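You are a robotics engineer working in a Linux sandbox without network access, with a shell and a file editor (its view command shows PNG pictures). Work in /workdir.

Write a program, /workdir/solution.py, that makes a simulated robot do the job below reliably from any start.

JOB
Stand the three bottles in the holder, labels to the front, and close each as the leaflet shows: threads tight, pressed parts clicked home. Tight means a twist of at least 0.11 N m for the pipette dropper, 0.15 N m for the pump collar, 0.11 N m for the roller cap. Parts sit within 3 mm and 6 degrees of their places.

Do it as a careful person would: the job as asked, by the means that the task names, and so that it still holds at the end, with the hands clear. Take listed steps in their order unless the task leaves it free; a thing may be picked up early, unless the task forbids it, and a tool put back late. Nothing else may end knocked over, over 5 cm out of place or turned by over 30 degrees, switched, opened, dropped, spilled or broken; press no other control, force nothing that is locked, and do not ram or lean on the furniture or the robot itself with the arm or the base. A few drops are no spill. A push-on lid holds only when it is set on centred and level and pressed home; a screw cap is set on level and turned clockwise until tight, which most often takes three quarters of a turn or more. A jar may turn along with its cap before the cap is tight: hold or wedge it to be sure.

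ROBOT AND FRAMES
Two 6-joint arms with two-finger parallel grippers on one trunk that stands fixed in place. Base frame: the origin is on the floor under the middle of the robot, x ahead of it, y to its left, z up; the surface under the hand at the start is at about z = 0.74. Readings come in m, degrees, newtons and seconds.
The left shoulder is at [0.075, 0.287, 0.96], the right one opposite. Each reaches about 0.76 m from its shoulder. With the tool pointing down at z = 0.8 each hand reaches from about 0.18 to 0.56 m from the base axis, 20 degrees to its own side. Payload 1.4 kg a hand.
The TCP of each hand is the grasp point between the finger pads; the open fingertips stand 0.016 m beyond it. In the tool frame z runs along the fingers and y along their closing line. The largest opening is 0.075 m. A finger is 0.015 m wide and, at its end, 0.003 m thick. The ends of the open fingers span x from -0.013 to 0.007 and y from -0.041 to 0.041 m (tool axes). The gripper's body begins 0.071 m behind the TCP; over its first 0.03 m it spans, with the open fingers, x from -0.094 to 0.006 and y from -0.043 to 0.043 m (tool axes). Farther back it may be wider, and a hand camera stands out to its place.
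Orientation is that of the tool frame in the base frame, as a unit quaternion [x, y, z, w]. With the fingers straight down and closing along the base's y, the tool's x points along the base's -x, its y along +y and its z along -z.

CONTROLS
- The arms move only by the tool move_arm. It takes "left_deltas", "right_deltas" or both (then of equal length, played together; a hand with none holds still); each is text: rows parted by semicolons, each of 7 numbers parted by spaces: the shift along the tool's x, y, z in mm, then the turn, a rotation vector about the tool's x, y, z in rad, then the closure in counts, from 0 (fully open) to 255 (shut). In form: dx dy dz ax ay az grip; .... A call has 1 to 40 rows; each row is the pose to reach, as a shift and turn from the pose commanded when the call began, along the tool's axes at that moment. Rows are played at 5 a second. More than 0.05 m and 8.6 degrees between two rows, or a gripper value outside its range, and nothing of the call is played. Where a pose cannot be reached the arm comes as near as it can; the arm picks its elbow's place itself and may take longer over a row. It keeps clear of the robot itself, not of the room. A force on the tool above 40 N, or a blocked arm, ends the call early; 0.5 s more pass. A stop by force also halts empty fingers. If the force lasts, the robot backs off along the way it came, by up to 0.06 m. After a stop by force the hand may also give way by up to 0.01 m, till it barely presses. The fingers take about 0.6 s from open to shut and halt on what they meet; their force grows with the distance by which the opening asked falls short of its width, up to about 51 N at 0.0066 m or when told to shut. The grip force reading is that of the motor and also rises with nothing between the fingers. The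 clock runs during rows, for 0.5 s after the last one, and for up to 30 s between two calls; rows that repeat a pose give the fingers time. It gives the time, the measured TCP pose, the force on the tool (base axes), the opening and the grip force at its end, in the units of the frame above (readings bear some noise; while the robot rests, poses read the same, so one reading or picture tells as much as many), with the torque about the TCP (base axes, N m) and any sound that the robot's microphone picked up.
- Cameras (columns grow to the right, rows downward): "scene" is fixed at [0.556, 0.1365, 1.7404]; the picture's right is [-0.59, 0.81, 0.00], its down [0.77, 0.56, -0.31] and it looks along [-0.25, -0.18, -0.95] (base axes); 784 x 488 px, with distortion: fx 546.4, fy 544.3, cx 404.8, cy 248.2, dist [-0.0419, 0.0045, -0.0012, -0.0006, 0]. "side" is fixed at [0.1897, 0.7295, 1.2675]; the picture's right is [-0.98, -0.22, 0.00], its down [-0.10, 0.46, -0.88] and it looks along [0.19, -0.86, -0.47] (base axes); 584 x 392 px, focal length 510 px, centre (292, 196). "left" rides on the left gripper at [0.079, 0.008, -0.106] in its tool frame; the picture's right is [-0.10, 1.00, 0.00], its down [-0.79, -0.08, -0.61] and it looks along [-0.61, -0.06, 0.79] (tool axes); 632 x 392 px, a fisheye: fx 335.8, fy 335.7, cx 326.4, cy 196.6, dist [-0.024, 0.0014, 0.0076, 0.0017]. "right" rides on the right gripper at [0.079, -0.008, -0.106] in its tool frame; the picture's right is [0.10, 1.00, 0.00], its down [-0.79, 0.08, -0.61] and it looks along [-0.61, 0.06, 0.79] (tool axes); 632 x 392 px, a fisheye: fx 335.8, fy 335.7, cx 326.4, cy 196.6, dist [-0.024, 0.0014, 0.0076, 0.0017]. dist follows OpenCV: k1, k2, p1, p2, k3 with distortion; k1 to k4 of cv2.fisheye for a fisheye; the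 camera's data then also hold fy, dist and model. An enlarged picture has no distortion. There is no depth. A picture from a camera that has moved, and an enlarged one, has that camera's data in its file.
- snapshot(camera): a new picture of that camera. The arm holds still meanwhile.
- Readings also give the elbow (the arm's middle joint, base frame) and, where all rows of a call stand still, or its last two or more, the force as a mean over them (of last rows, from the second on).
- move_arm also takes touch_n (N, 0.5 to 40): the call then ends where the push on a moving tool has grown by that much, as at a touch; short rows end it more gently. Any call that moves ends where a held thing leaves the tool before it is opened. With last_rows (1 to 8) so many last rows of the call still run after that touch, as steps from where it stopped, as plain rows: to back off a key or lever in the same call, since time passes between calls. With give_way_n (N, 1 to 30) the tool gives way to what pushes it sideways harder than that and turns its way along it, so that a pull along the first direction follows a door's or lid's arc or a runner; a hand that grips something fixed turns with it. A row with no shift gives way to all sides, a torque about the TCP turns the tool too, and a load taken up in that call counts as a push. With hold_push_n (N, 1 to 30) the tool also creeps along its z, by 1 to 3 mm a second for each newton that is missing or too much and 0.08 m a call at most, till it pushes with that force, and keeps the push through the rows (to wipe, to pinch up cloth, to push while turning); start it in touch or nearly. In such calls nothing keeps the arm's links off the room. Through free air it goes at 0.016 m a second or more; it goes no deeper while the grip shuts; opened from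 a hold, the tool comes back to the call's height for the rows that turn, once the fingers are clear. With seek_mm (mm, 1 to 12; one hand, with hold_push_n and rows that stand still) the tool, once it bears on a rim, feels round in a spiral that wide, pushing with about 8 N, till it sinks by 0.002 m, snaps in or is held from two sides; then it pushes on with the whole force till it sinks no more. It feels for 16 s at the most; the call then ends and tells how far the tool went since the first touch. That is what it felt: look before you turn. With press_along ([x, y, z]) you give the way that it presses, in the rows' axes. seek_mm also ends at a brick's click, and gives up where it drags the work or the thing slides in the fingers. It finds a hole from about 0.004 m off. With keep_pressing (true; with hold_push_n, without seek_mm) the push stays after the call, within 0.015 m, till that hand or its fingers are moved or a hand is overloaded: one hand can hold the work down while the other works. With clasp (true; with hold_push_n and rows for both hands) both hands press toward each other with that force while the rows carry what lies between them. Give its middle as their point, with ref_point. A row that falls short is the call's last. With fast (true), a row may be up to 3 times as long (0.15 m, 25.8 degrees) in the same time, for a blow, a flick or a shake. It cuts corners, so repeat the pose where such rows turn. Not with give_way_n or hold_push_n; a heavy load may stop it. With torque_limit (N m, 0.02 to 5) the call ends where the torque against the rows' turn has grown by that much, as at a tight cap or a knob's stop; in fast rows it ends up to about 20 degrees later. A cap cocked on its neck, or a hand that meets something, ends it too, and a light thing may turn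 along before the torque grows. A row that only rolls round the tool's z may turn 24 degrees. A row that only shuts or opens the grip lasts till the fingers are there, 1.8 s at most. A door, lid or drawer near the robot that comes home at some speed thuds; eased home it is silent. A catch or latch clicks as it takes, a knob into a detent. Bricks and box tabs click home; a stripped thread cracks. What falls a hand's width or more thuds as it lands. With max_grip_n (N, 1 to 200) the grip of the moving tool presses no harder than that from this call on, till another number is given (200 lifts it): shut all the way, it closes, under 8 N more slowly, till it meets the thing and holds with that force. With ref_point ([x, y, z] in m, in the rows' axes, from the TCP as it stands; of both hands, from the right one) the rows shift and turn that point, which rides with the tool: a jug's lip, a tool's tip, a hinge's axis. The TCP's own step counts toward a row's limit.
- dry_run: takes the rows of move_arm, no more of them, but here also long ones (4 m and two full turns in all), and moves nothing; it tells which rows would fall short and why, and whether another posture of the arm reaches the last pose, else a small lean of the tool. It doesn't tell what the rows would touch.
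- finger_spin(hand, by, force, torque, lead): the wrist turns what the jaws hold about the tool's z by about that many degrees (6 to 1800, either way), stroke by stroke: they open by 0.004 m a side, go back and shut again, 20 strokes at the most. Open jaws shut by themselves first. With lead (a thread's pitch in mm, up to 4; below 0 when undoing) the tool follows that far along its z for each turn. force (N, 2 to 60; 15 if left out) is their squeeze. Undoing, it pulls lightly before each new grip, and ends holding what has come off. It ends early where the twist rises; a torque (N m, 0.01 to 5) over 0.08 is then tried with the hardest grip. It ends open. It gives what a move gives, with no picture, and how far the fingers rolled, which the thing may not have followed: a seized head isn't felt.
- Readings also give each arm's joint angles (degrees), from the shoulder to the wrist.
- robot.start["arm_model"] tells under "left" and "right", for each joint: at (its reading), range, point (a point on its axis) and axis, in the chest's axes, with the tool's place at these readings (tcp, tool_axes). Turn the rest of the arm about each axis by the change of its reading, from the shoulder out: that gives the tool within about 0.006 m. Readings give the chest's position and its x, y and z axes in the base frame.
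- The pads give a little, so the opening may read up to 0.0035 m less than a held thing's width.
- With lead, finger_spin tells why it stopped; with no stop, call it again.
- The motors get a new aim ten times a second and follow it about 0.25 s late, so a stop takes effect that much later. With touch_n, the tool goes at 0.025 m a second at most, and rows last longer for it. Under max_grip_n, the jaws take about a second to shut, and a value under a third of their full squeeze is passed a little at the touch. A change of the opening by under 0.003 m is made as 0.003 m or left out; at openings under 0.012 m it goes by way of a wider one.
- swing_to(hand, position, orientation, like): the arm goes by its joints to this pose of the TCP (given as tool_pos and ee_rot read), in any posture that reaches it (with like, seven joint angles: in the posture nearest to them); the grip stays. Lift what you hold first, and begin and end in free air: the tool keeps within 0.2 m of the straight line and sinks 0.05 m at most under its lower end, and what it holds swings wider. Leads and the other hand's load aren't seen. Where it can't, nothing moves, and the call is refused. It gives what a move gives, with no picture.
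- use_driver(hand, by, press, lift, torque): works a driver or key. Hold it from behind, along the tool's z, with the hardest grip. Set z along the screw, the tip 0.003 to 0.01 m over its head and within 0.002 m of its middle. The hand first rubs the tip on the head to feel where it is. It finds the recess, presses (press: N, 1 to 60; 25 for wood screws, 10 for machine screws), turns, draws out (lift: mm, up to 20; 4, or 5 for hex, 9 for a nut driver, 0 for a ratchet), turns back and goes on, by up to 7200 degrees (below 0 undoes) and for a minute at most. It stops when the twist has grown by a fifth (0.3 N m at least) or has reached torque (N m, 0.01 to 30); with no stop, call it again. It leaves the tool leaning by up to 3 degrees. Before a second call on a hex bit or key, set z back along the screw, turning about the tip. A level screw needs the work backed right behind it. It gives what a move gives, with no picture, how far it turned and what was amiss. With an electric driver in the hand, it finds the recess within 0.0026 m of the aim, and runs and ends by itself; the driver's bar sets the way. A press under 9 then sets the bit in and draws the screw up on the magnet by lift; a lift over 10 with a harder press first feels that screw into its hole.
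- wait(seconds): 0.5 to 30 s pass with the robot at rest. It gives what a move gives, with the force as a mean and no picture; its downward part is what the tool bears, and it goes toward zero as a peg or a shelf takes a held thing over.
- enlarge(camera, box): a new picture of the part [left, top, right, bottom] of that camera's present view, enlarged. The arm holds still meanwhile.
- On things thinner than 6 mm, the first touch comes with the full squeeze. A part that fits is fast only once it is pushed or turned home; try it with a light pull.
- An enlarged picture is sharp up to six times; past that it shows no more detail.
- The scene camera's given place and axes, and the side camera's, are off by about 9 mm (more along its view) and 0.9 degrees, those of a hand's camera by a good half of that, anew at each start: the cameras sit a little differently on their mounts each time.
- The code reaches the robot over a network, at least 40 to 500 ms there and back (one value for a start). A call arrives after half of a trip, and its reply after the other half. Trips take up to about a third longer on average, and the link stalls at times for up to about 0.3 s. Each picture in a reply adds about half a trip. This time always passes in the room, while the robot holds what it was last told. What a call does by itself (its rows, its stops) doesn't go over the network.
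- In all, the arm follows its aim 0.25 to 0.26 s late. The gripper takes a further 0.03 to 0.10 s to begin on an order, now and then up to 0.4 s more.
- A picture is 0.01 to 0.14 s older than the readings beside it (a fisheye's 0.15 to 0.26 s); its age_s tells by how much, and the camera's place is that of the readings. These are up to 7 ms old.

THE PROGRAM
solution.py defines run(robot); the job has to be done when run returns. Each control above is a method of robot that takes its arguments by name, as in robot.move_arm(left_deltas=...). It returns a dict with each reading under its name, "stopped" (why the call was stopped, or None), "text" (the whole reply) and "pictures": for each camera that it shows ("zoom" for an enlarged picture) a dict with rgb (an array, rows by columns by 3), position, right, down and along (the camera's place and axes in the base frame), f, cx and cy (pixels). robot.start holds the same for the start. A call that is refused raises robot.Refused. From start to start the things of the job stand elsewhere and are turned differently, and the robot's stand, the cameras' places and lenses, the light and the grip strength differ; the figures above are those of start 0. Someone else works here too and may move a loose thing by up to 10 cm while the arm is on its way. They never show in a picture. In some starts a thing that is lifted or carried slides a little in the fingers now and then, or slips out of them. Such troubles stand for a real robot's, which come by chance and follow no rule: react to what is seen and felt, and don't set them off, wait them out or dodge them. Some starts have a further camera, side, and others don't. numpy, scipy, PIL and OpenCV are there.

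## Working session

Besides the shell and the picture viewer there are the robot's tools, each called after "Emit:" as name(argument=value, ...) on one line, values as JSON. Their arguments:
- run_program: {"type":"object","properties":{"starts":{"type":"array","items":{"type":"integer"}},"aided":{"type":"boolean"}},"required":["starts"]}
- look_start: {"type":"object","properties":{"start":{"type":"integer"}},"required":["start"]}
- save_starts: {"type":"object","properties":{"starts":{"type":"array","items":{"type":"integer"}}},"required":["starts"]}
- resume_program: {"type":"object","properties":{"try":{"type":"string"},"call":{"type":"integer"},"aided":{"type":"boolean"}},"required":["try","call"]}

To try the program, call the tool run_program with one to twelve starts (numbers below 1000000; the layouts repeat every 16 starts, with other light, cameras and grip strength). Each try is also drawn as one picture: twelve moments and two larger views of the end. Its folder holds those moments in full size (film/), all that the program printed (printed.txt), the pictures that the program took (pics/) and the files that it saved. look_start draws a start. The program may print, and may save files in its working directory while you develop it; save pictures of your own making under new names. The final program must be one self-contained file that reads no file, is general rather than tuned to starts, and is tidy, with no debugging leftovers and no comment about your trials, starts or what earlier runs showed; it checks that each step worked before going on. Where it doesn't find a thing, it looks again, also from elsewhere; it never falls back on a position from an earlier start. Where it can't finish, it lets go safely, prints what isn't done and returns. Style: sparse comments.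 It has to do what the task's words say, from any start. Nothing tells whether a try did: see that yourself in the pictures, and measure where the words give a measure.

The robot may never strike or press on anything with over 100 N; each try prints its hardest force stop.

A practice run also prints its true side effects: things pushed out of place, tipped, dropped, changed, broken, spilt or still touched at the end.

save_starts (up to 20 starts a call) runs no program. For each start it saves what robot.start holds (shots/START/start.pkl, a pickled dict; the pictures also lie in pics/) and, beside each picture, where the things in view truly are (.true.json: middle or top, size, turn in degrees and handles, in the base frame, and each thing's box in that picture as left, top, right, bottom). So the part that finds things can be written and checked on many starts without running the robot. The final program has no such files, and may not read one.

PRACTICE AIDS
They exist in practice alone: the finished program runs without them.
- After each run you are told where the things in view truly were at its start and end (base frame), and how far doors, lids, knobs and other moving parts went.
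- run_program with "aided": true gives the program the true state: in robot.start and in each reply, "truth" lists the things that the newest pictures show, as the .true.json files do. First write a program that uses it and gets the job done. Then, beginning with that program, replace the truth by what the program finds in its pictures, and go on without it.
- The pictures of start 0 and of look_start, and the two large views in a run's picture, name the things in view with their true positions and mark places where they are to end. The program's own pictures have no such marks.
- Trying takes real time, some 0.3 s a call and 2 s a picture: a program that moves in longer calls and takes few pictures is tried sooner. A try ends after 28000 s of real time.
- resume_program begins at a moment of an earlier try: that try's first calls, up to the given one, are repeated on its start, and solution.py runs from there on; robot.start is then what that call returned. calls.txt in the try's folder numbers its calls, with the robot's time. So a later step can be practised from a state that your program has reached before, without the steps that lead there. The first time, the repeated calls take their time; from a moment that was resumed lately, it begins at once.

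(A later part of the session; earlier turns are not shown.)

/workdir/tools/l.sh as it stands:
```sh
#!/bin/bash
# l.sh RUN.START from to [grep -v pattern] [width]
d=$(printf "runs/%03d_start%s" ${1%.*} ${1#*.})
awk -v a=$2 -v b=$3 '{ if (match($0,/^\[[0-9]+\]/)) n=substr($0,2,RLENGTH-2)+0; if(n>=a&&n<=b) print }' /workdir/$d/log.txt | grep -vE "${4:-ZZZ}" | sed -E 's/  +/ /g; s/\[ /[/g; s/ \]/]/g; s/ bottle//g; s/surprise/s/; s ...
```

View /workdir/v/a.jpg

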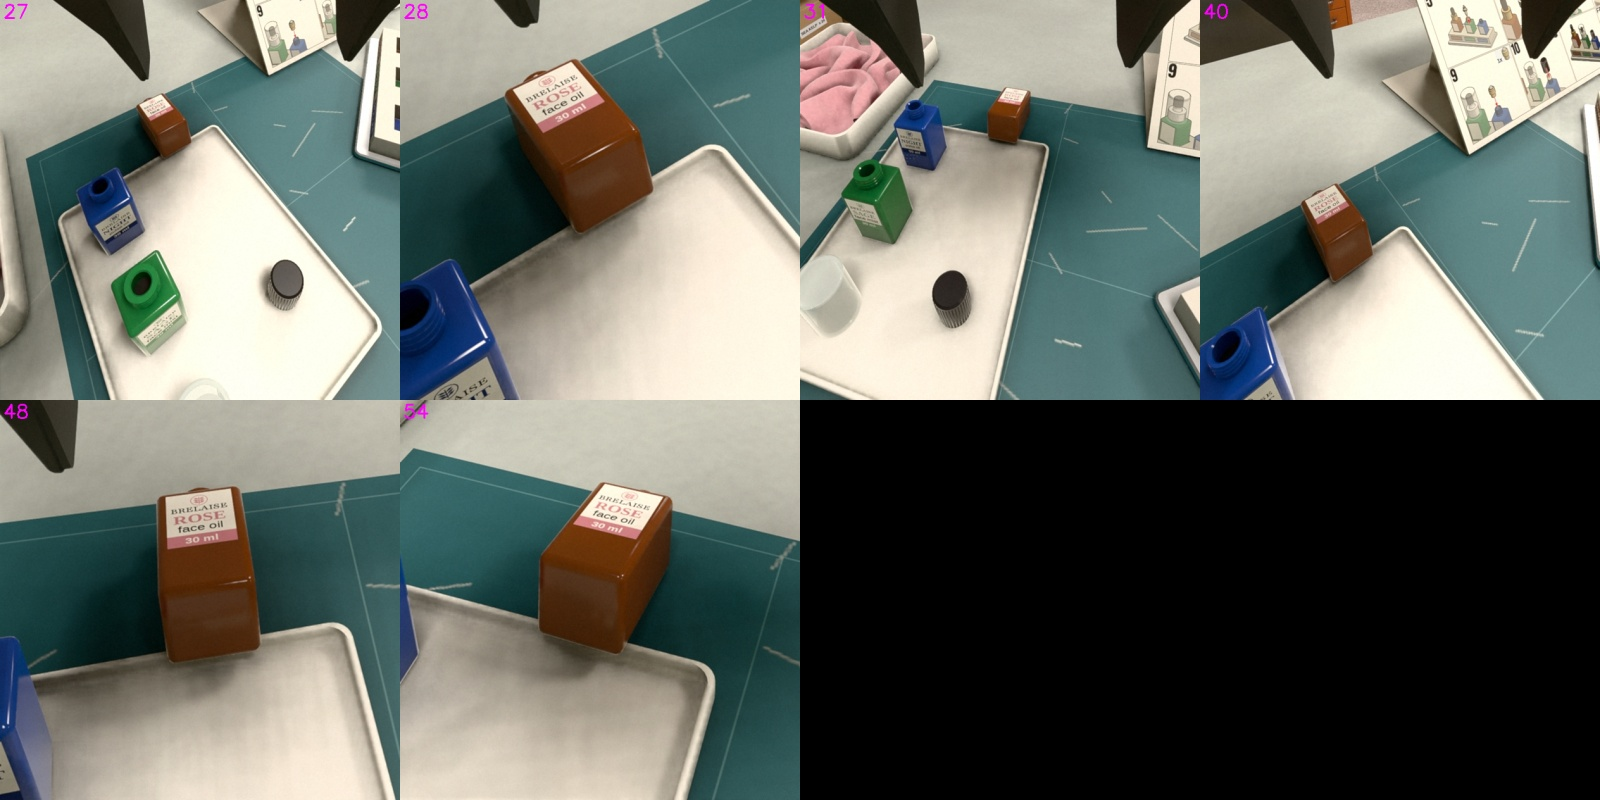

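```bash
cd /workdir && tools/l.sh 28.56 134 162 'pic |guesses|rivals|label|settle|fit ' 170 | head -24; echo; tools/l.sh 28.63 116 190 'pic |guesses|rivals|label|settle|close in|fit (rack|grey|holder|collar|ball|button|pump)' 170 | head -50
```

```text
[135] hover [15.43 -1.92 38.26] opening 40
[135] close in [14.36 -1.92 24.75] 28.237 seen
[138] close in [6.63 -1.51 1.26] 5.263 seen
[139] close in [4.42 1.55 3.16] 5.290 
[140] close in [12.28 4.05 6.53] 13.070 
[143] close in [-4.16 -4.15 -4.33] -5.937 seen
[144] close in [2.66 0.78 -0.87] 1.047 
[145] close in [3. 0.58 -0.75] 1.355 seen
[146] gripped 20.000
[146] TROUBLE the fingers missed the dropper
[150] ===== dropper t=340 real 440
[150] PLAN direct dropper 8.103 here 4.058 there 1.405
[150] PLAN dropper 8.103 left h 84 lean 40.000 spin 180.000 via None
[152] hover [21.91 -2.73 37.31] opening 40
[152] close in [20.84 -2.73 23.81] 31.643 seen
[155] close in [4.63 -8.4 3.17] 5.344 seen
[155] TROUBLE the left arm can't reach
[159] ===== dropper t=363 real 465
[159] PLAN direct dropper 10.225 here 5.894 there 1.684
[159] PLAN dropper 10.225 right h 84 lean 40.000 spin 180.000 via None
[162] hover [20.91 3.64 44.4] opening 40
[162] close in [19.83 3.64 30.9] 36.488 seen

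[118] fit blue sup 0.72 weak 0.44 n 253 s 0.9 [-0.36 0.45 -0.08 -0.43 -0.23 -0.01]
[118] left blue [65.01 -0.42 14.93] [0.22 -0.25 0.11] <blue b [542 -25 754 828] y-66 t0>
[118] ===== wiper t=218 real 335
[118] PLAN direct wiper inf here 30.046 there 0.901
[118] PLAN wiper 37.689 right h 12 lean 28.000 spin 0.000 via (array([396.6 , -272.98, 743.97]), np.float64(5.759586531581287))
[118] PLAN direct dropper inf here 27.120 there 2.910
[118] PLAN dropper 37.188 right h 62 lean 8.000 spin 180.000 via (array([414.06, -177.24, 743.87]), np.float64(3.6651914291880923))
[121] fit dropper sup 0.58 weak 0.40 n 169 s 3.1 [-2.38 -2.93 1.93 1.02 -2.32 -0.32]
[121] hover [9.64 3.24 42.94] opening 50.400
[124] fit dropper sup 0.68 weak 0.56 n 193 s 1.9 [0.29 -2.35 1.05 0.44 -0.71 -0.31]
[127] fit dropper SLIP sup 0.69 weak 0.61 n 220 s 0.5 [1.09 0.72 -0.53 0.29 -2.12 0.14]
[128] gripped 29.000
[128] TROUBLE the fingers missed the dropper
[132] ===== wiper t=263 real 384
[132] PLAN direct wiper inf here 28.755 there 0.900
[132] PLAN wiper 36.294 right h 12 lean 34.000 spin 0.000 via (array([396.23, -272.83, 743.98]), np.float64(5.759586531581287))
[132] PLAN direct dropper inf here 19.557 there 2.678
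[132] PLAN dropper 30.129 right h 62 lean 15.000 spin 180.000 via (array([413.66, -177.08, 743.87]), np.float64(3.6651914291880923))
[134] fit dropper SLIP sup 0.61 weak 0.50 n 123 s 1.8 [8.69 -7.83 3.1 -4.75 -5.76 -1.23]
[134] hover [10.83 2.87 47.48] opening 50.400
[137] fit dropper SLIP sup 0.59 weak 0.41 n 102 s 1.1 [4.38 -1.49 0.97 -0.01 -5.54 -0.16]
[139] fit dropper sup 0.57 weak 0.46 n 115 s 0.7 [0.17 -1.76 -0.1 -0.04 -0.25 -0.07]
[140] gripped 29.600
[140] TROUBLE the fingers missed the dropper
[144] ===== wiper t=293 real 435
[144] PLAN direct wiper inf here 30.832 there 0.900
[144] PLAN wiper 38.370 right h 12 lean 34.000 spin 0.000 via (array([396.16, -272.9 , 743.98]), np.float64(5.759586531581287))
[144] PLAN direct dropper inf here 9.263 there 1.910
[144] PLAN dropper 20.790 right h 62 lean 8.000 spin 180.000 via (array([413.6 , -177.15, 743.87]), np.float64(3.490658503988659))
[146] fit dropper sup 0.57 weak 0.29 n 148 s 2.5 [2.18 2.15 2.28 -2.05 -0.48 0.11]
[146] hover [5.94 -2.63 44.08] opening 50.400
[149] fit dropper SLIP sup 0.66 weak 0.55 n 152 s 1.0 [-5.15 0.54 -0.28 0.43 5.14 0.08]
[151] fit dropper sup 0.66 weak 0.56 n 142 s 1.2 [-0.24 -0.45 1.98 0.21 0.09 0.11]
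[152] gripped 28.700
[152] TROUBLE the fingers missed the dropper
[156] ===== wiper t=324 real 485
[156] PLAN direct wiper inf here 24.293 there 0.901
[156] PLAN wiper 32.551 right h 12 lean 28.000 spin 0.000 via (array([395.99, -272.84, 744.]), np.float64(5.759586531581287))
[156] PLAN direct dropper inf here 21.228 there 2.144
[156] PLAN dropper 30.221 right h 62 lean 0.000 spin 180.000 via (array([413.43, -177.09, 743.88]), np.float64(3.490658503988659))
[158] fit dropper SLIP sup 0.68 weak 0.58 n 185 s 1.3 [6.09 -4.87 0.23 -3.67 -5.7 -0.49]
[158] hover [0.74 0.01 44.44] opening 50.400
[161] fit dropper sup 0.69 weak 0.50 n 215 s 0.8 [0.24 -1.29 1.48 0.36 -0.38 -0.01]
[162] gripped 29.000
[162] TROUBLE the fingers missed the dropper
[166] ===== wiper t=348 real 519
[166] PLAN direct wiper inf here 20.146 there 0.901
[166] PLAN wiper 28.826 right h 12 lean 40.000 spin 0.000 via (array([395.94, -272.79, 744.]), np.float64(5.759586531581287))
[166] PLAN direct dropper inf here 21.938 there 1.829
[166] PLAN dropper 30.835 right h 62 lean 0.000 spin 180.000 via (array([413.37, -177.04, 743.88]), np.float64(3.490658503988659))
```

```bash
cd /workdir && wc -l src/*
```

```text
   180 src/a_base.py
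   183 src/b_shapes.py
   192 src/c_vision.py
   178 src/d_belief.py
   180 src/e_things.py
   172 src/f_arm.py
   192 src/g_plan.py
   138 src/h_cell.py
   325 src/i_find.py
   321 src/j_hands.py
   145 src/k_job.py
  2206 total
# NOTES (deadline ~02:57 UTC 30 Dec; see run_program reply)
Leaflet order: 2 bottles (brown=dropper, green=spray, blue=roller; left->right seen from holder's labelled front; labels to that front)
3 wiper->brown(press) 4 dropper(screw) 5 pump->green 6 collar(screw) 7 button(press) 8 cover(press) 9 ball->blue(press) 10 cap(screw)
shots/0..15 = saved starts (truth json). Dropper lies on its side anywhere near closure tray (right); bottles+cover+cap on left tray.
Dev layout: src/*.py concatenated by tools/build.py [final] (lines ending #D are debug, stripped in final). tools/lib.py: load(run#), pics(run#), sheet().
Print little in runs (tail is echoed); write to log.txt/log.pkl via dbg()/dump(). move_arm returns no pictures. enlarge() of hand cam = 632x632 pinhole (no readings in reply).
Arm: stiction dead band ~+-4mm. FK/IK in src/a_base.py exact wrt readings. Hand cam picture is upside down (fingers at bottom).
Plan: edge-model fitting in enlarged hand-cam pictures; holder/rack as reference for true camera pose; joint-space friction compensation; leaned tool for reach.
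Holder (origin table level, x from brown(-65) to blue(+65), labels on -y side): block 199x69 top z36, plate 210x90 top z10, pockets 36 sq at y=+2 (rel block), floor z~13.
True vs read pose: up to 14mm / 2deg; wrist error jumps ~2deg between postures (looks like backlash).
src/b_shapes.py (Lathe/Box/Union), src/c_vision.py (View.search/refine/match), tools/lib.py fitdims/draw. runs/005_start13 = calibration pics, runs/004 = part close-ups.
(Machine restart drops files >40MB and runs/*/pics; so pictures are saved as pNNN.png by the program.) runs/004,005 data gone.
Finger (tool frame): tip z=16, front edge x=+6, tip flat x -6..5, back edge 45deg, inner faces diverge 2.3deg toward base, thick 2.5 tip/6.5 at z-11/21 at z-50.
```

```bash
cd /workdir && cat src/a_base.py src/e_things.py src/f_arm.py
```

```text
"""Stands three show bottles in their holder and closes them as the leaflet shows."""
from contextlib import suppress

import cv2
import numpy as np
from scipy import ndimage
from scipy.linalg import block_diag
from scipy.spatial import cKDTree
from scipy.spatial.transform import Rotation
import pickle, time, os  #D

# Lengths are in millimetres and angles in radians; poses are 4x4 matrices.
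DEG = np.pi / 180
UP = np.array([0.0, 0.0, 1.0])
TABLE = 740.0
FINGERS_DOWN = np.diag([-1.0, 1.0, -1.0])

DBG = dict(text=[], pics=[], reads=[], calls=0, npic=0, draw=[])  #D
def dbg(*a):  #D
    np.set_printoptions(precision=2, suppress=True, linewidth=200)  #D
    with open('log.txt', 'a') as f: print('[%d]' % DBG['calls'], *[('%.3f' % x if isinstance(x, (float, np.floating)) else x) for x in a], file=f)  #D
def dump(kind, x):  #D
    with open('log.pkl', 'ab') as f: pickle.dump((kind, DBG['calls'], x), f)  #D


class Failed(Exception):
    """A step didn't work."""


class Lost(Failed):
    """A thing wasn't found anywhere."""


# ---------------------------------------------------------------- geometry

def rot(v):
    return cv2.Rodrigues(np.asarray(v, float).reshape(3, 1))[0]


def rotvec(R):
    return Rotation.from_matrix(R[:3, :3]).as_rotvec()


def rot_z(a):
    return rot([0, 0, a])


def pose(p=(0, 0, 0), R=None):
    T = np.eye(4)
    T[:3, 3] = p
    if R is not None:
        T[:3, :3] = R
    return T


def inv(T):
    return pose(-T[:3, :3].T @ T[:3, 3], T[:3, :3].T)


def apply(T, P):
    return np.asarray(P, float) @ T[:3, :3].T + T[:3, 3]


def shifted(T, d):
    return pose(T[:3, 3] + d, T[:3, :3])


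def raised(T, h):
    return shifted(T, h * UP)


def turned(T, v, about):
    R = rot(v)
    return pose(about - R @ about, R) @ T


def between(A, B, s):
    v = rotvec(B[:3, :3] @ A[:3, :3].T)
    return pose(A[:3, 3] + s * (B[:3, 3] - A[:3, 3]), rot(s * v) @ A[:3, :3])


def twist(T):
    return np.r_[T[:3, 3], rotvec(T)]


def from_twist(x):
    return pose(x[:3], rot(x[3:]))


def adjoint(T):
    A = np.zeros((6, 6))
    A[:3, :3] = A[3:, 3:] = T[:3, :3]
    A[:3, 3:] = np.cross(T[:3, 3], T[:3, :3].T).T
    return A


def norm(v):
    return float(np.linalg.norm(v))


def unit(v):
    v = np.asarray(v, float)
    return v / np.maximum(np.linalg.norm(v, axis=-1, keepdims=True), 1e-12)


def wrap(a):
    return (a + np.pi) % (2 * np.pi) - np.pi


def bearing(v):
    return float(np.arctan2(v[1], v[0]))


def tool_pose(p, heading, lean=0.0):
    """Fingers down, the camera looking along heading; lean swings the fingertips that way."""
    return pose(p, rot_z(heading) @ rot([0, -lean, 0]) @ FINGERS_DOWN)


# ---------------------------------------------------------------- kinematics

class Chain:
    """One arm: base yaw, three pitch joints, wrist yaw and roll, with the same signs for both arms."""

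    def __init__(self, model, chest):
        live = [i for i, a in enumerate(model["axis"]) if any(a)]
        self.live = live
        self.zero = np.array([0, 0, 90, 90, 90, 0]) * DEG
        at = np.array(model["at"])[live] * DEG
        self.points = (np.array(model["point"])[live] + chest) * 1000
        self.axes = unit(np.array(model["axis"])[live])
        self.rest = pose((np.array(model["tcp"]) + chest) * 1000, np.array(model["tool_axes"]).T)
        rest, self.points, axes = self.frames(self.zero - at)
        self.rest = pose(rest[:3, 3], FINGERS_DOWN)
        self.sign = np.sign(axes.sum(1))
        self.axes = np.abs(np.round(axes))
        ends = (np.array(model["range"])[live] * DEG - self.zero[:, None]) * self.sign[:, None]
        self.low, self.high = ends.min(1), ends.max(1)
        self.base = self.points[0]

    def joints(self, reading):
        return (np.array(reading)[self.live] * DEG - self.zero) * self.sign

    def frames(self, q):
        T, points, axes = np.eye(4), [], []
        for p, a, angle in zip(self.points, self.axes, q):
            points.append(apply(T, p))
            axes.append(T[:3, :3] @ a)
            R = rot(a * angle)
            T = T @ pose(p - R @ p, R)
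        return T @ self.rest, np.array(points), np.array(axes)

    def fk(self, q):
        return self.frames(q)[0]

    def jacobian(self, q):
        T, points, axes = self.frames(q)
        return np.vstack([np.cross(axes, T[:3, 3] - points).T, axes.T])

    def ik(self, T):
        P = self.points
        wrist0 = np.array([P[5, 0], P[5, 1], P[4, 2]])
        wrist = apply(T @ inv(self.rest), wrist0) - P[0]
        yaw = bearing(wrist)
        R = rot_z(-yaw) @ T[:3, :3] @ FINGERS_DOWN
        pitch, side = np.arctan2(R[0, 2], R[2, 2]), -np.arcsin(np.clip(R[1, 2], -1, 1))
        roll = np.arctan2(R[1, 0], R[1, 1])
        d = rot_z(-yaw) @ wrist + P[0] - rot([0, pitch, 0]) @ (wrist0 - P[3]) - P[1]
        upper, fore = P[2] - P[1], P[3] - P[2]
        a, b = norm(upper), norm(fore)
        c = (d[0] ** 2 + d[2] ** 2 - a * a - b * b) / (2 * a * b)
        if abs(c) > 1:
            return None
        bend = np.arccos(c)
        shoulder = np.arctan2(d[0], d[2]) - np.arctan2(b * np.sin(bend), a + b * c)
        elbow = bend - np.arctan2(fore[0], fore[2])
        return np.array([yaw, shoulder, elbow, pitch - shoulder - elbow, side, roll])

    def room(self, q):
        """How far the joints are from their ends and the elbow from being stretched."""
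        return float(min((q - self.low).min(), (self.high - q).min(), q[2] + 62 * DEG))
# ---------------------------------------------------------------- the things

TRAY_FLOOR, TRAY_HALF = TABLE + 4, np.array([85.7, 111.0])
POCKET_FLOOR, HOLDER_TOP, POCKET_PITCH = 14.0, 36.0, 65.0
RACK_TOP = 64.0
FIXTURES = {"holder": TABLE, "rack": TRAY_FLOOR, "white tray": TRAY_FLOOR, "grey tray": TRAY_FLOOR}
SHOULDER, NECK_TOP = 62.93, 74.83
THREAD = 3.1 / (2 * np.pi)
TIP = 15.8


def bottle_shape(neck, bore):
    return Union(Box([-17.14, -17.14, 0], [17.14, 17.14, SHOULDER], 3.23),
                 Lathe((bore, SHOULDER - 1), (neck, SHOULDER - 1), (neck, NECK_TOP), (bore, NECK_TOP)),
                 Box([-13.33, -17.3, 30.66], [13.33, -17.3, 58.7]))


def tray_shape():
    x, y = TRAY_HALF
    return Union(*[Box([6 - x, s * y, 6], [x - 6, s * y, 6]) for s in (-1, 1)],
                 *[Box([s * x, 6 - y, 6], [s * x, y - 6, 6]) for s in (-1, 1)])


def dome(r, z):
    return [(r * np.cos(a), z + r * np.sin(a), SMOOTH) for a in (0.4, 0.62, 0.85, 1.1, 1.35)] + [(0, z + r)]


SMOOTH = "smooth"
SHAPES = {
    "holder": Union(Box([-99.45, -36.45, 9.95], [99.45, 32.45, HOLDER_TOP]),
                    hollows=[Box([x - 17.95, -17.95, POCKET_FLOOR - 1.1], [x + 17.95, 17.95, HOLDER_TOP])
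                             for x in (-POCKET_PITCH, 0, POCKET_PITCH)]),
    "rack": Union(Box([-62, -17.9, 0], [62, 17.9, RACK_TOP])),
    "white tray": tray_shape(),
    "grey tray": tray_shape(),
    "brown bottle": bottle_shape(9.08, 6.05),
    "green bottle": bottle_shape(10.08, 6.86),
    "blue bottle": bottle_shape(8.07, 6.05),
    "wiper": Lathe((3.75, 0), (5.07, 0), (5.8, 1.02), (5.8, 8.5), (8.7, 8.5), (8.7, 13.57), (5.81, 13.57), (3.75, 11.52)),
    "dropper": Lathe((0, 0), (1.18, 0), (3.07, 10.26, SMOOTH), (3.07, 68.51), (10.81, 68.51), (10.81, 53.76), (12.93, 53.76),
                     (12.93, 71.19, SMOOTH), (12.13, 72), (7.07, 72), (7.88, 89.23, SMOOTH), (6.65, 97.31, SMOOTH),
                     (3.03, 100.34, SMOOTH), (0, 100.65)),
    "pump": Lathe((0, -58), (1.5, -58), (1.5, -20), (4.8, -20), (4.8, 0), (10, 0), (10, 2.6), (6.63, 2.6), (6.63, 12.05),
                  (5.62, 13.05), (2.25, 13.05), (2.25, 20.6), (1.75, 21.1), (0, 21.1)),
    "collar": Lathe((11.23, 0), (13.37, 0), (13.37, 14.59), (7.32, 14.59), (7.32, 12.25), (11.23, 12.25)),
    "button": Lathe((0, 0), (7.25, 0), (7.25, 13.27), (6.24, 14.3), (0, 14.3)),
    "cover": Lathe((0, 0), (16.66, 0), (16.66, 46.96), (0, 46.96)),
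    "ball": Lathe((0, 0), (5.11, 0), (5.84, 1.02), (5.84, 8.46), (7.66, 8.46), (7.66, 16.93), (6.13, 18.46), (4.72, 18.46),
                  *dome(4.82, 17.77)),
    "cap": Lathe((0, 0), (12.15, 0), (12.15, 29.92), (10.63, 31.44), (0, 31.44)),
}


def stands(T):
    return T[2, 2] > 0.7


class Hold:
    """Where on its axis a part is held, from above or from the side; its width there, the squeeze,
    the play in the fingers' height, and how much worse it is than the best hold."""

    def __init__(self, height, width, squeeze, play=1.5, side=False, cost=0.0):
        self.height, self.width, self.squeeze, self.play = height, width, squeeze, play
        self.side, self.cost = side, cost
        self.opening = width + 13

    def pad(self, T):
        return apply(T, [0, 0, self.height])

    def tool(self, T, spin, lean):
        heading = bearing(T[:3, 2 if self.side else 0]) + spin
        tips = self.pad(T) - self.side * min(4, 0.2 * self.width) * UP
        return tool_pose(tips, heading, lean) @ pose([-np.clip(8 * lean, -3, 3), 0, -TIP])


HOLDS = {
    "brown bottle": [Hold(66, 18, 35, 2.0), Hold(46, 34, 35, 2.5, True)],
    "green bottle": [Hold(66, 20, 35, 2.0), Hold(46, 34, 35, 2.5, True)],
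    "blue bottle": [Hold(66, 16, 35, 2.0), Hold(46, 34, 35, 2.5, True)],
    "wiper": [Hold(9.4, 17, 35, 0.8), Hold(12, 17, 30, 1.2, True)],
    "dropper": [Hold(58, 25.4, 24, 2.0), Hold(62, 25.4, 30, 2.0, True), Hold(84, 15, 25, 1.5, True, 5.0)],
    "pump": [Hold(6.5, 13, 25), Hold(9, 13, 25, 1.2, True)],
    "collar": [Hold(4.5, 26, 26, 1.8), Hold(8, 26, 26, 2.0, True)],
    "button": [Hold(5, 14, 35), Hold(9, 14, 30, 1.2, True)],
    "cover": [Hold(33, 33, 30, 3.0), Hold(35, 33, 25, 2.5, True)],
    "ball": [Hold(10, 15, 35, 1.0), Hold(14, 15, 30, 1.2, True)],
    "cap": [Hold(17, 24, 24, 3.5), Hold(21, 24, 26, 2.0, True)],
}


class Thing(Frame):
    def __init__(self, belief, name):
        super().__init__(belief, belief.room, np.eye(4), np.zeros((6, 6)))
        self.name, self.solid = name, SHAPES[name]
        self.skin, self.hull = self.solid.skin(), self.solid.hull()
        self.size = Size(belief, {"holder": 0.002, "rack": 0.01}.get(name, 0.02 if "tray" in name else 0.005))
        self.middle, self.radius = bounds(self.solid)
        self.span = 2.1 * self.radius + 28
        self.known = self.fastened = self.home = False
        self.last_seen = None
        self.faces = {0}

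    def centre(self):
        return apply(self.pose(), self.middle)

    def top(self):
        return apply(self.pose(), self.hull)[:, 2].max()

    def bottom(self):
        return apply(self.pose(), self.hull)[:, 2].min()

    def points(self):
        return apply(self.pose(), self.skin)

    def holds(self):
        return [hold for hold in HOLDS[self.name] if hold.side != stands(self.pose())]

    def loose(self):
        return self.known and self.parent is self.belief.room and self.name not in FIXTURES

    def lose(self):
        self.known = self.fastened = self.home = False
        self.last_seen = np.r_[self.centre()[:2], TABLE]
        self.put(self.belief.room, self.pose(), np.zeros((6, 6)))


class Seat:
    """Where a part goes on its base. The heights count from the seated part: at which it rests unfastened, first
    meets the base, is surely caught by it and is clear of it. Lip is the height on the part of the edge that
    meets, and play is how far off it may come down."""

    def __init__(self, base, place, rest, entry, caught, clear, lip, play, keyed=False):
        self.base, self.local, self.keyed = base, pose(place), keyed
        self.rest, self.entry, self.caught, self.clear, self.lip, self.play = rest, entry, caught, clear, lip, play

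    def pose(self, rise=0.0, turn=0.0):
        return self.base.pose() @ self.local @ pose([0, 0, rise], rot_z(turn))

    def mouth(self):
        return apply(self.pose(self.entry), [0, 0, self.lip])

    def offset(self, part):
        """Where the part's lip is, seen from where it is to be."""
        return apply(inv(self.pose()) @ part.pose(), [0, 0, self.lip]) - [0, 0, self.lip]

    def has(self, part):
        turn, off = rotvec(inv(self.pose()) @ part.pose()), self.offset(part)
        upright = self.pose()[:3, 2] @ part.pose()[:3, 2] > np.cos(15 * DEG)
        return (part.parent is self.base and upright and norm(off[:2]) < 6 and off[2] < self.caught
                and not (self.keyed and abs(turn[2]) > 20 * DEG))

    def assume_height(self, part, height, sigma):
        T, H, _ = part.belief.relative(self.base, part)
        H = T[2:3, :3] @ adjoint(pose([0, 0, -self.lip]))[:3] @ H
        part.belief.assume(H, [height - self.offset(part)[2]], [sigma])


BOTTLES = {"brown bottle": -POCKET_PITCH, "green bottle": 0.0, "blue bottle": POCKET_PITCH}
# The closures in the leaflet's order: the bottle, the seated part's height on it, then the seat's other measures.
CLOSURES = {
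    "wiper": ("brown bottle", 66.0, 1.0, 8.2, 4.5, 8.2, 0, 0.55),
    "dropper": ("brown bottle", 11.4, 5.5, 68, 64, 68, 0, 1.0),
    "pump": ("green bottle", 74.0, 0.0, 58, 54, 58, -58, 1.2),
    "collar": ("green bottle", 65.5, 5.5, 11, 15, 30, 6, 0.55),
    "button": ("green bottle", 89.0, 1.0, 6.2, 2.9, 6.2, 0, 0.55),
    "cover": ("green bottle", 62.3, 1.0, 17.5, 14.7, 41, 0, 0.6),
    "ball": ("blue bottle", 66.0, 1.0, 8.2, 4.5, 8.2, 0, 0.55),
    "cap": ("blue bottle", 62.7, 5.9, 20, 15, 25.5, 0, 0.6),
}
PRESSED = ("wiper", "button", "cover", "ball")
# The twist that the wrist has to read, in N m: what the job asks, and a margin for the joint's friction.
SCREWED = {"dropper": 0.11 + 0.07, "collar": 0.15 + 0.07, "cap": 0.11 + 0.07}


def seat_of(things, name):
    if name in BOTTLES:
        depth = HOLDER_TOP - POCKET_FLOOR
        return Seat(things["holder"], [BOTTLES[name], 0, POCKET_FLOOR], 0, depth, depth - 4, depth, 0, 0.6, keyed=True)
    bottle, height, *measures = CLOSURES[name]
    return Seat(things[bottle], [0, 0, height], *measures)
# ---------------------------------------------------------------- the arms

# Half the width of each joint's dead band, and each joint's stiffness in N mm per radian.
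FRICTION = np.array([0.35, 1.2, 1.0, 0.8, 0.6, 0.65]) * DEG
STIFFNESS = np.array([80.0, 80.0, 80.0, 10.0, 10.0, 10.0]) * 1000
LEAD = np.array([0.35, 1.45, 0.95, 1.0, 0.7, 0.65]) * DEG
SAG = np.array([0, 0.2, 0.2, 0, 0, 0]) * DEG
BOTTLE_WEIGHT = 0.9
SHOULDER_ONLY = np.eye(6)[1]
WRIST, WRIST_AND_SHOULDER, ALL_BUT_ENDS = [3, 4], [1, 3, 4], [1, 2, 3, 4]
WIDEST = 75.0


class Arm:
    """One arm. Its moves are lists of joint angles, as read; the belief says where those truly put the hand."""

    def __init__(self, cell, side, start):
        self.cell, self.side = cell, side
        self.chain = Chain(start["arm_model"][side], np.array(start["chest position"]))
        self.lens = start["pictures"][side]
        self.joints = Joints(cell.belief, self.chain, self.angles(start))
        self.mount = inv(self.chain.fk(self.q)) @ camera_pose(self.lens)
        self.tool = Frame(cell.belief, self.joints, np.eye(4), doubt(0.5, 0.7, 0.3, 0.3))
        self.tool.size = Size(cell.belief, 0.004)
        self.camera = Frame(cell.belief, self.tool, self.mount, doubt(4.5, 6.5, 0.7, 0.7))
        self.width = start[side + "_width"] * 1000
        self.opening = WIDEST
        self.aim = None
        self.drift = np.zeros(6)
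        self.grasp = None
        self.knows_fingers = False

    @property
    def q(self):
        return self.joints.q

    @property
    def held(self):
        return self.grasp and self.grasp.part

    def angles(self, reply):
        """The joint readings, sharpened by the tool's reading."""
        q = self.chain.joints(reply[self.side + "_joint angles"])
        T, J = self.chain.fk(q), self.chain.jacobian(q)
        R = Rotation.from_quat(reply[self.side + "_ee_rot"]).as_matrix()
        off = np.r_[np.array(reply[self.side + "_tool_pos"]) * 1000 - T[:3, 3], rotvec(R @ T[:3, :3].T)]
        JW = J.T / np.repeat([0.07, 0.0008], 3) ** 2
        return q + np.linalg.solve(JW @ J + np.eye(6) / (0.035 * DEG) ** 2, JW @ off)

    def note(self, reply):
        self.joints.moved_to(self.angles(reply))
        self.width = reply[self.side + "_width"] * 1000
        self.force = np.array(reply[self.side + "_force"], float)
        self.torque = np.array(reply[self.side + "_wrist_torque"], float)

    def solve(self, T):
        """The joint readings at which the tool is truly at T."""
        q = self.chain.ik(inv(self.joints.origin()) @ T @ inv(self.tool.local))
        return None if q is None else q - self.joints.offsets()

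    def reach(self, T):
        q = self.solve(T)
        if q is None or self.chain.room(q) < -6 * DEG:
            raise Failed("the %s arm can't reach" % self.side)
        return q

    def tool_at(self, q):
        return self.joints.origin() @ self.chain.fk(q + self.joints.offsets()) @ self.tool.local

    def take_aim(self):
        """Rows count from the pose last commanded, which is unknown at the start and after a stop."""
        T = self.chain.fk(self.q)
        self.aim = self.q
        with suppress(Failed):
            self.cell.call("swing_to", hand=self.side, position=list(T[:3, 3] / 1000),
                           orientation=list(Rotation.from_matrix(T[:3, :3]).as_quat()))

    def play(self, aims, openings=None, **options):
        """Sends the motors through the aims, a row each, with more rows where a step is too long."""
        if self.aim is None:
            self.take_aim()
        rows, last = [], self.aim
        for q, opening in zip(aims, openings or [self.opening] * len(aims)):
            step = twist(inv(self.chain.fk(last)) @ self.chain.fk(q))
            n = int(max(norm(step[:3]) / 47, norm(step[3:]) / (8.2 * DEG)) / (3 if options.get("fast") else 1)) + 1
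            rows += [(last + (q - last) * (i + 1) / n, opening) for i in range(n)]
            last = q
        for first in range(0, len(rows), 40):
            back, text = inv(self.chain.fk(self.aim)), []
            for q, self.opening in rows[first:first + 40]:
                closure = round(255 * (1 - self.opening / WIDEST))
                text.append("%.3f %.3f %.3f %.6f %.6f %.6f %d" % (*twist(back @ self.chain.fk(q)), closure))
            self.aim = q
            reply = self.cell.call("move_arm", **{self.side + "_deltas": "; ".join(text)}, **options)
            dump('move', (self.side, np.array([r[0] for r in rows[first:first + 40]]), self.q, self.force, self.torque, self.width, options, reply['stopped']))  #D
            if reply["stopped"]:
                self.aim = None
                raise Failed("the %s arm was stopped: %s" % (self.side, reply["stopped"]))

    def aim_for(self, q, push=0.0):
        """The aim that holds the joints at q, with what the hand carries, and makes the tool push down so."""
        weight = BOTTLE_WEIGHT if self.held and self.held.name in BOTTLES else 0.0
        return q - SAG + self.chain.jacobian(q)[2] * (weight - push) / STIFFNESS

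    def led(self, path, push=0.0):
        """Aims that run ahead of each moving joint by its friction."""
        at, aim, aims = self.q, self.q, []
        for q in path:
            moves = np.abs(q - at) > 0.15 * DEG
            aim = np.where(moves, q + LEAD * np.sign(q - at), aim)
            at = np.where(moves, q, at)
            aims.append(self.aim_for(aim, push))
        return aims

    def follow(self, path):
        aims, self.drift = self.led(path), np.zeros(6)
        if aims:
            self.play(aims + aims[-1:])

    def settle(self, q, joints):
        """Rocks some joints about q less and less, so that they stop amid their dead bands; the others stay."""
        rocked = np.isin(np.arange(6), joints)
        rocking = rocked * FRICTION * [0, 1, -1, -1, 1, 0]
        sizes = np.linspace(3.2, 1.05, 14) if joints == WRIST else np.linspace(3.8, 1.3, 20)
        middle = self.aim_for(np.where(rocked, q, self.q)) - self.drift
        self.play([middle + size * (-1) ** i * rocking for i, size in enumerate([*sizes, 0, 0])], fast=True)
        self.joints.forget(1.0, np.array([0, 1, 1, 0, 0, 1]), 0.4)
        if joints == WRIST:
            self.drift += 0.5 * np.clip(self.q - q, -0.7 * DEG, 0.7 * DEG) * rocked
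        dbg('  settle', joints, (self.q - q) / DEG)  #D

    def nudged(self, point, target, free):
        """Joint angles that bring a point of the tool to the target, or to its height, by some joints only."""
        q = self.q.copy()
        for _ in range(4):
            at = apply(self.tool_at(q), point)
            J = np.array([apply(self.tool_at(q + 1e-4 * np.eye(6)[j]), point) - at for j in free]).T / 1e-4
            q[free] += np.linalg.lstsq(J[-len(free):], (target - at)[-len(free):], rcond=0.02)[0]
        return q

    def steps(self, a, b, step):
        """Joint angles evenly between two postures."""
        x = twist(inv(self.chain.fk(a)) @ self.chain.fk(b))
        n = int(max(norm(x[:3]) / step, norm(x[3:]) / (7.5 * DEG)) + 0.9)
        return [a + (b - a) * (i + 1) / n for i in range(n)]

    def line(self, T, step=12.0):
        """Joint angles along the straight way to T."""
        A = self.tool.pose()
        x = twist(inv(A) @ T)
        n = int(max(norm(x[:3]) / step, norm(x[3:]) / (6 * DEG))) + 1
        return [self.reach(between(A, T, (i + 1) / n)) for i in range(n)]

    def picture(self, point, span):
        """An enlarged picture that is about span wide at the point."""
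        x, y, z = apply(inv(self.camera.pose()), point)
        size = np.array(self.lens["rgb"].shape[1::-1])
        angle = np.arctan2(np.hypot(x, y), z)
        bent = angle * (1 + np.polyval([*self.lens["dist"][::-1], 0], angle ** 2))
        middle = self.lens["f"] * bent * unit([x, y]) + [self.lens["cx"], self.lens["cy"]]
        share = np.clip(2 * self.lens["f"] * np.arctan(span / 2 / norm([x, y, z])) / size[0], 1 / 6, 0.75)
        half = size * share / 2
        middle = np.clip(middle, [half[0], 8], size - [half[0], 8])
        half[1] = min(half[1], middle[1], size[1] - middle[1])
        box = [int(v) for v in (*(middle - half), *(middle + half))]
        for _ in range(2):
            picture = self.cell.call("enlarge", camera=self.side, box=box)["pictures"]["zoom"]
            if norm((camera_pose(picture) - self.chain.fk(self.q) @ self.mount)[:3, 3]) < 2.2:
                break
            dbg('  STILL MOVING', (camera_pose(picture) - self.chain.fk(self.q) @ self.mount)[:3, 3])  #D
            self.cell.call("wait", seconds=0.5)
        return as_view(picture)
```

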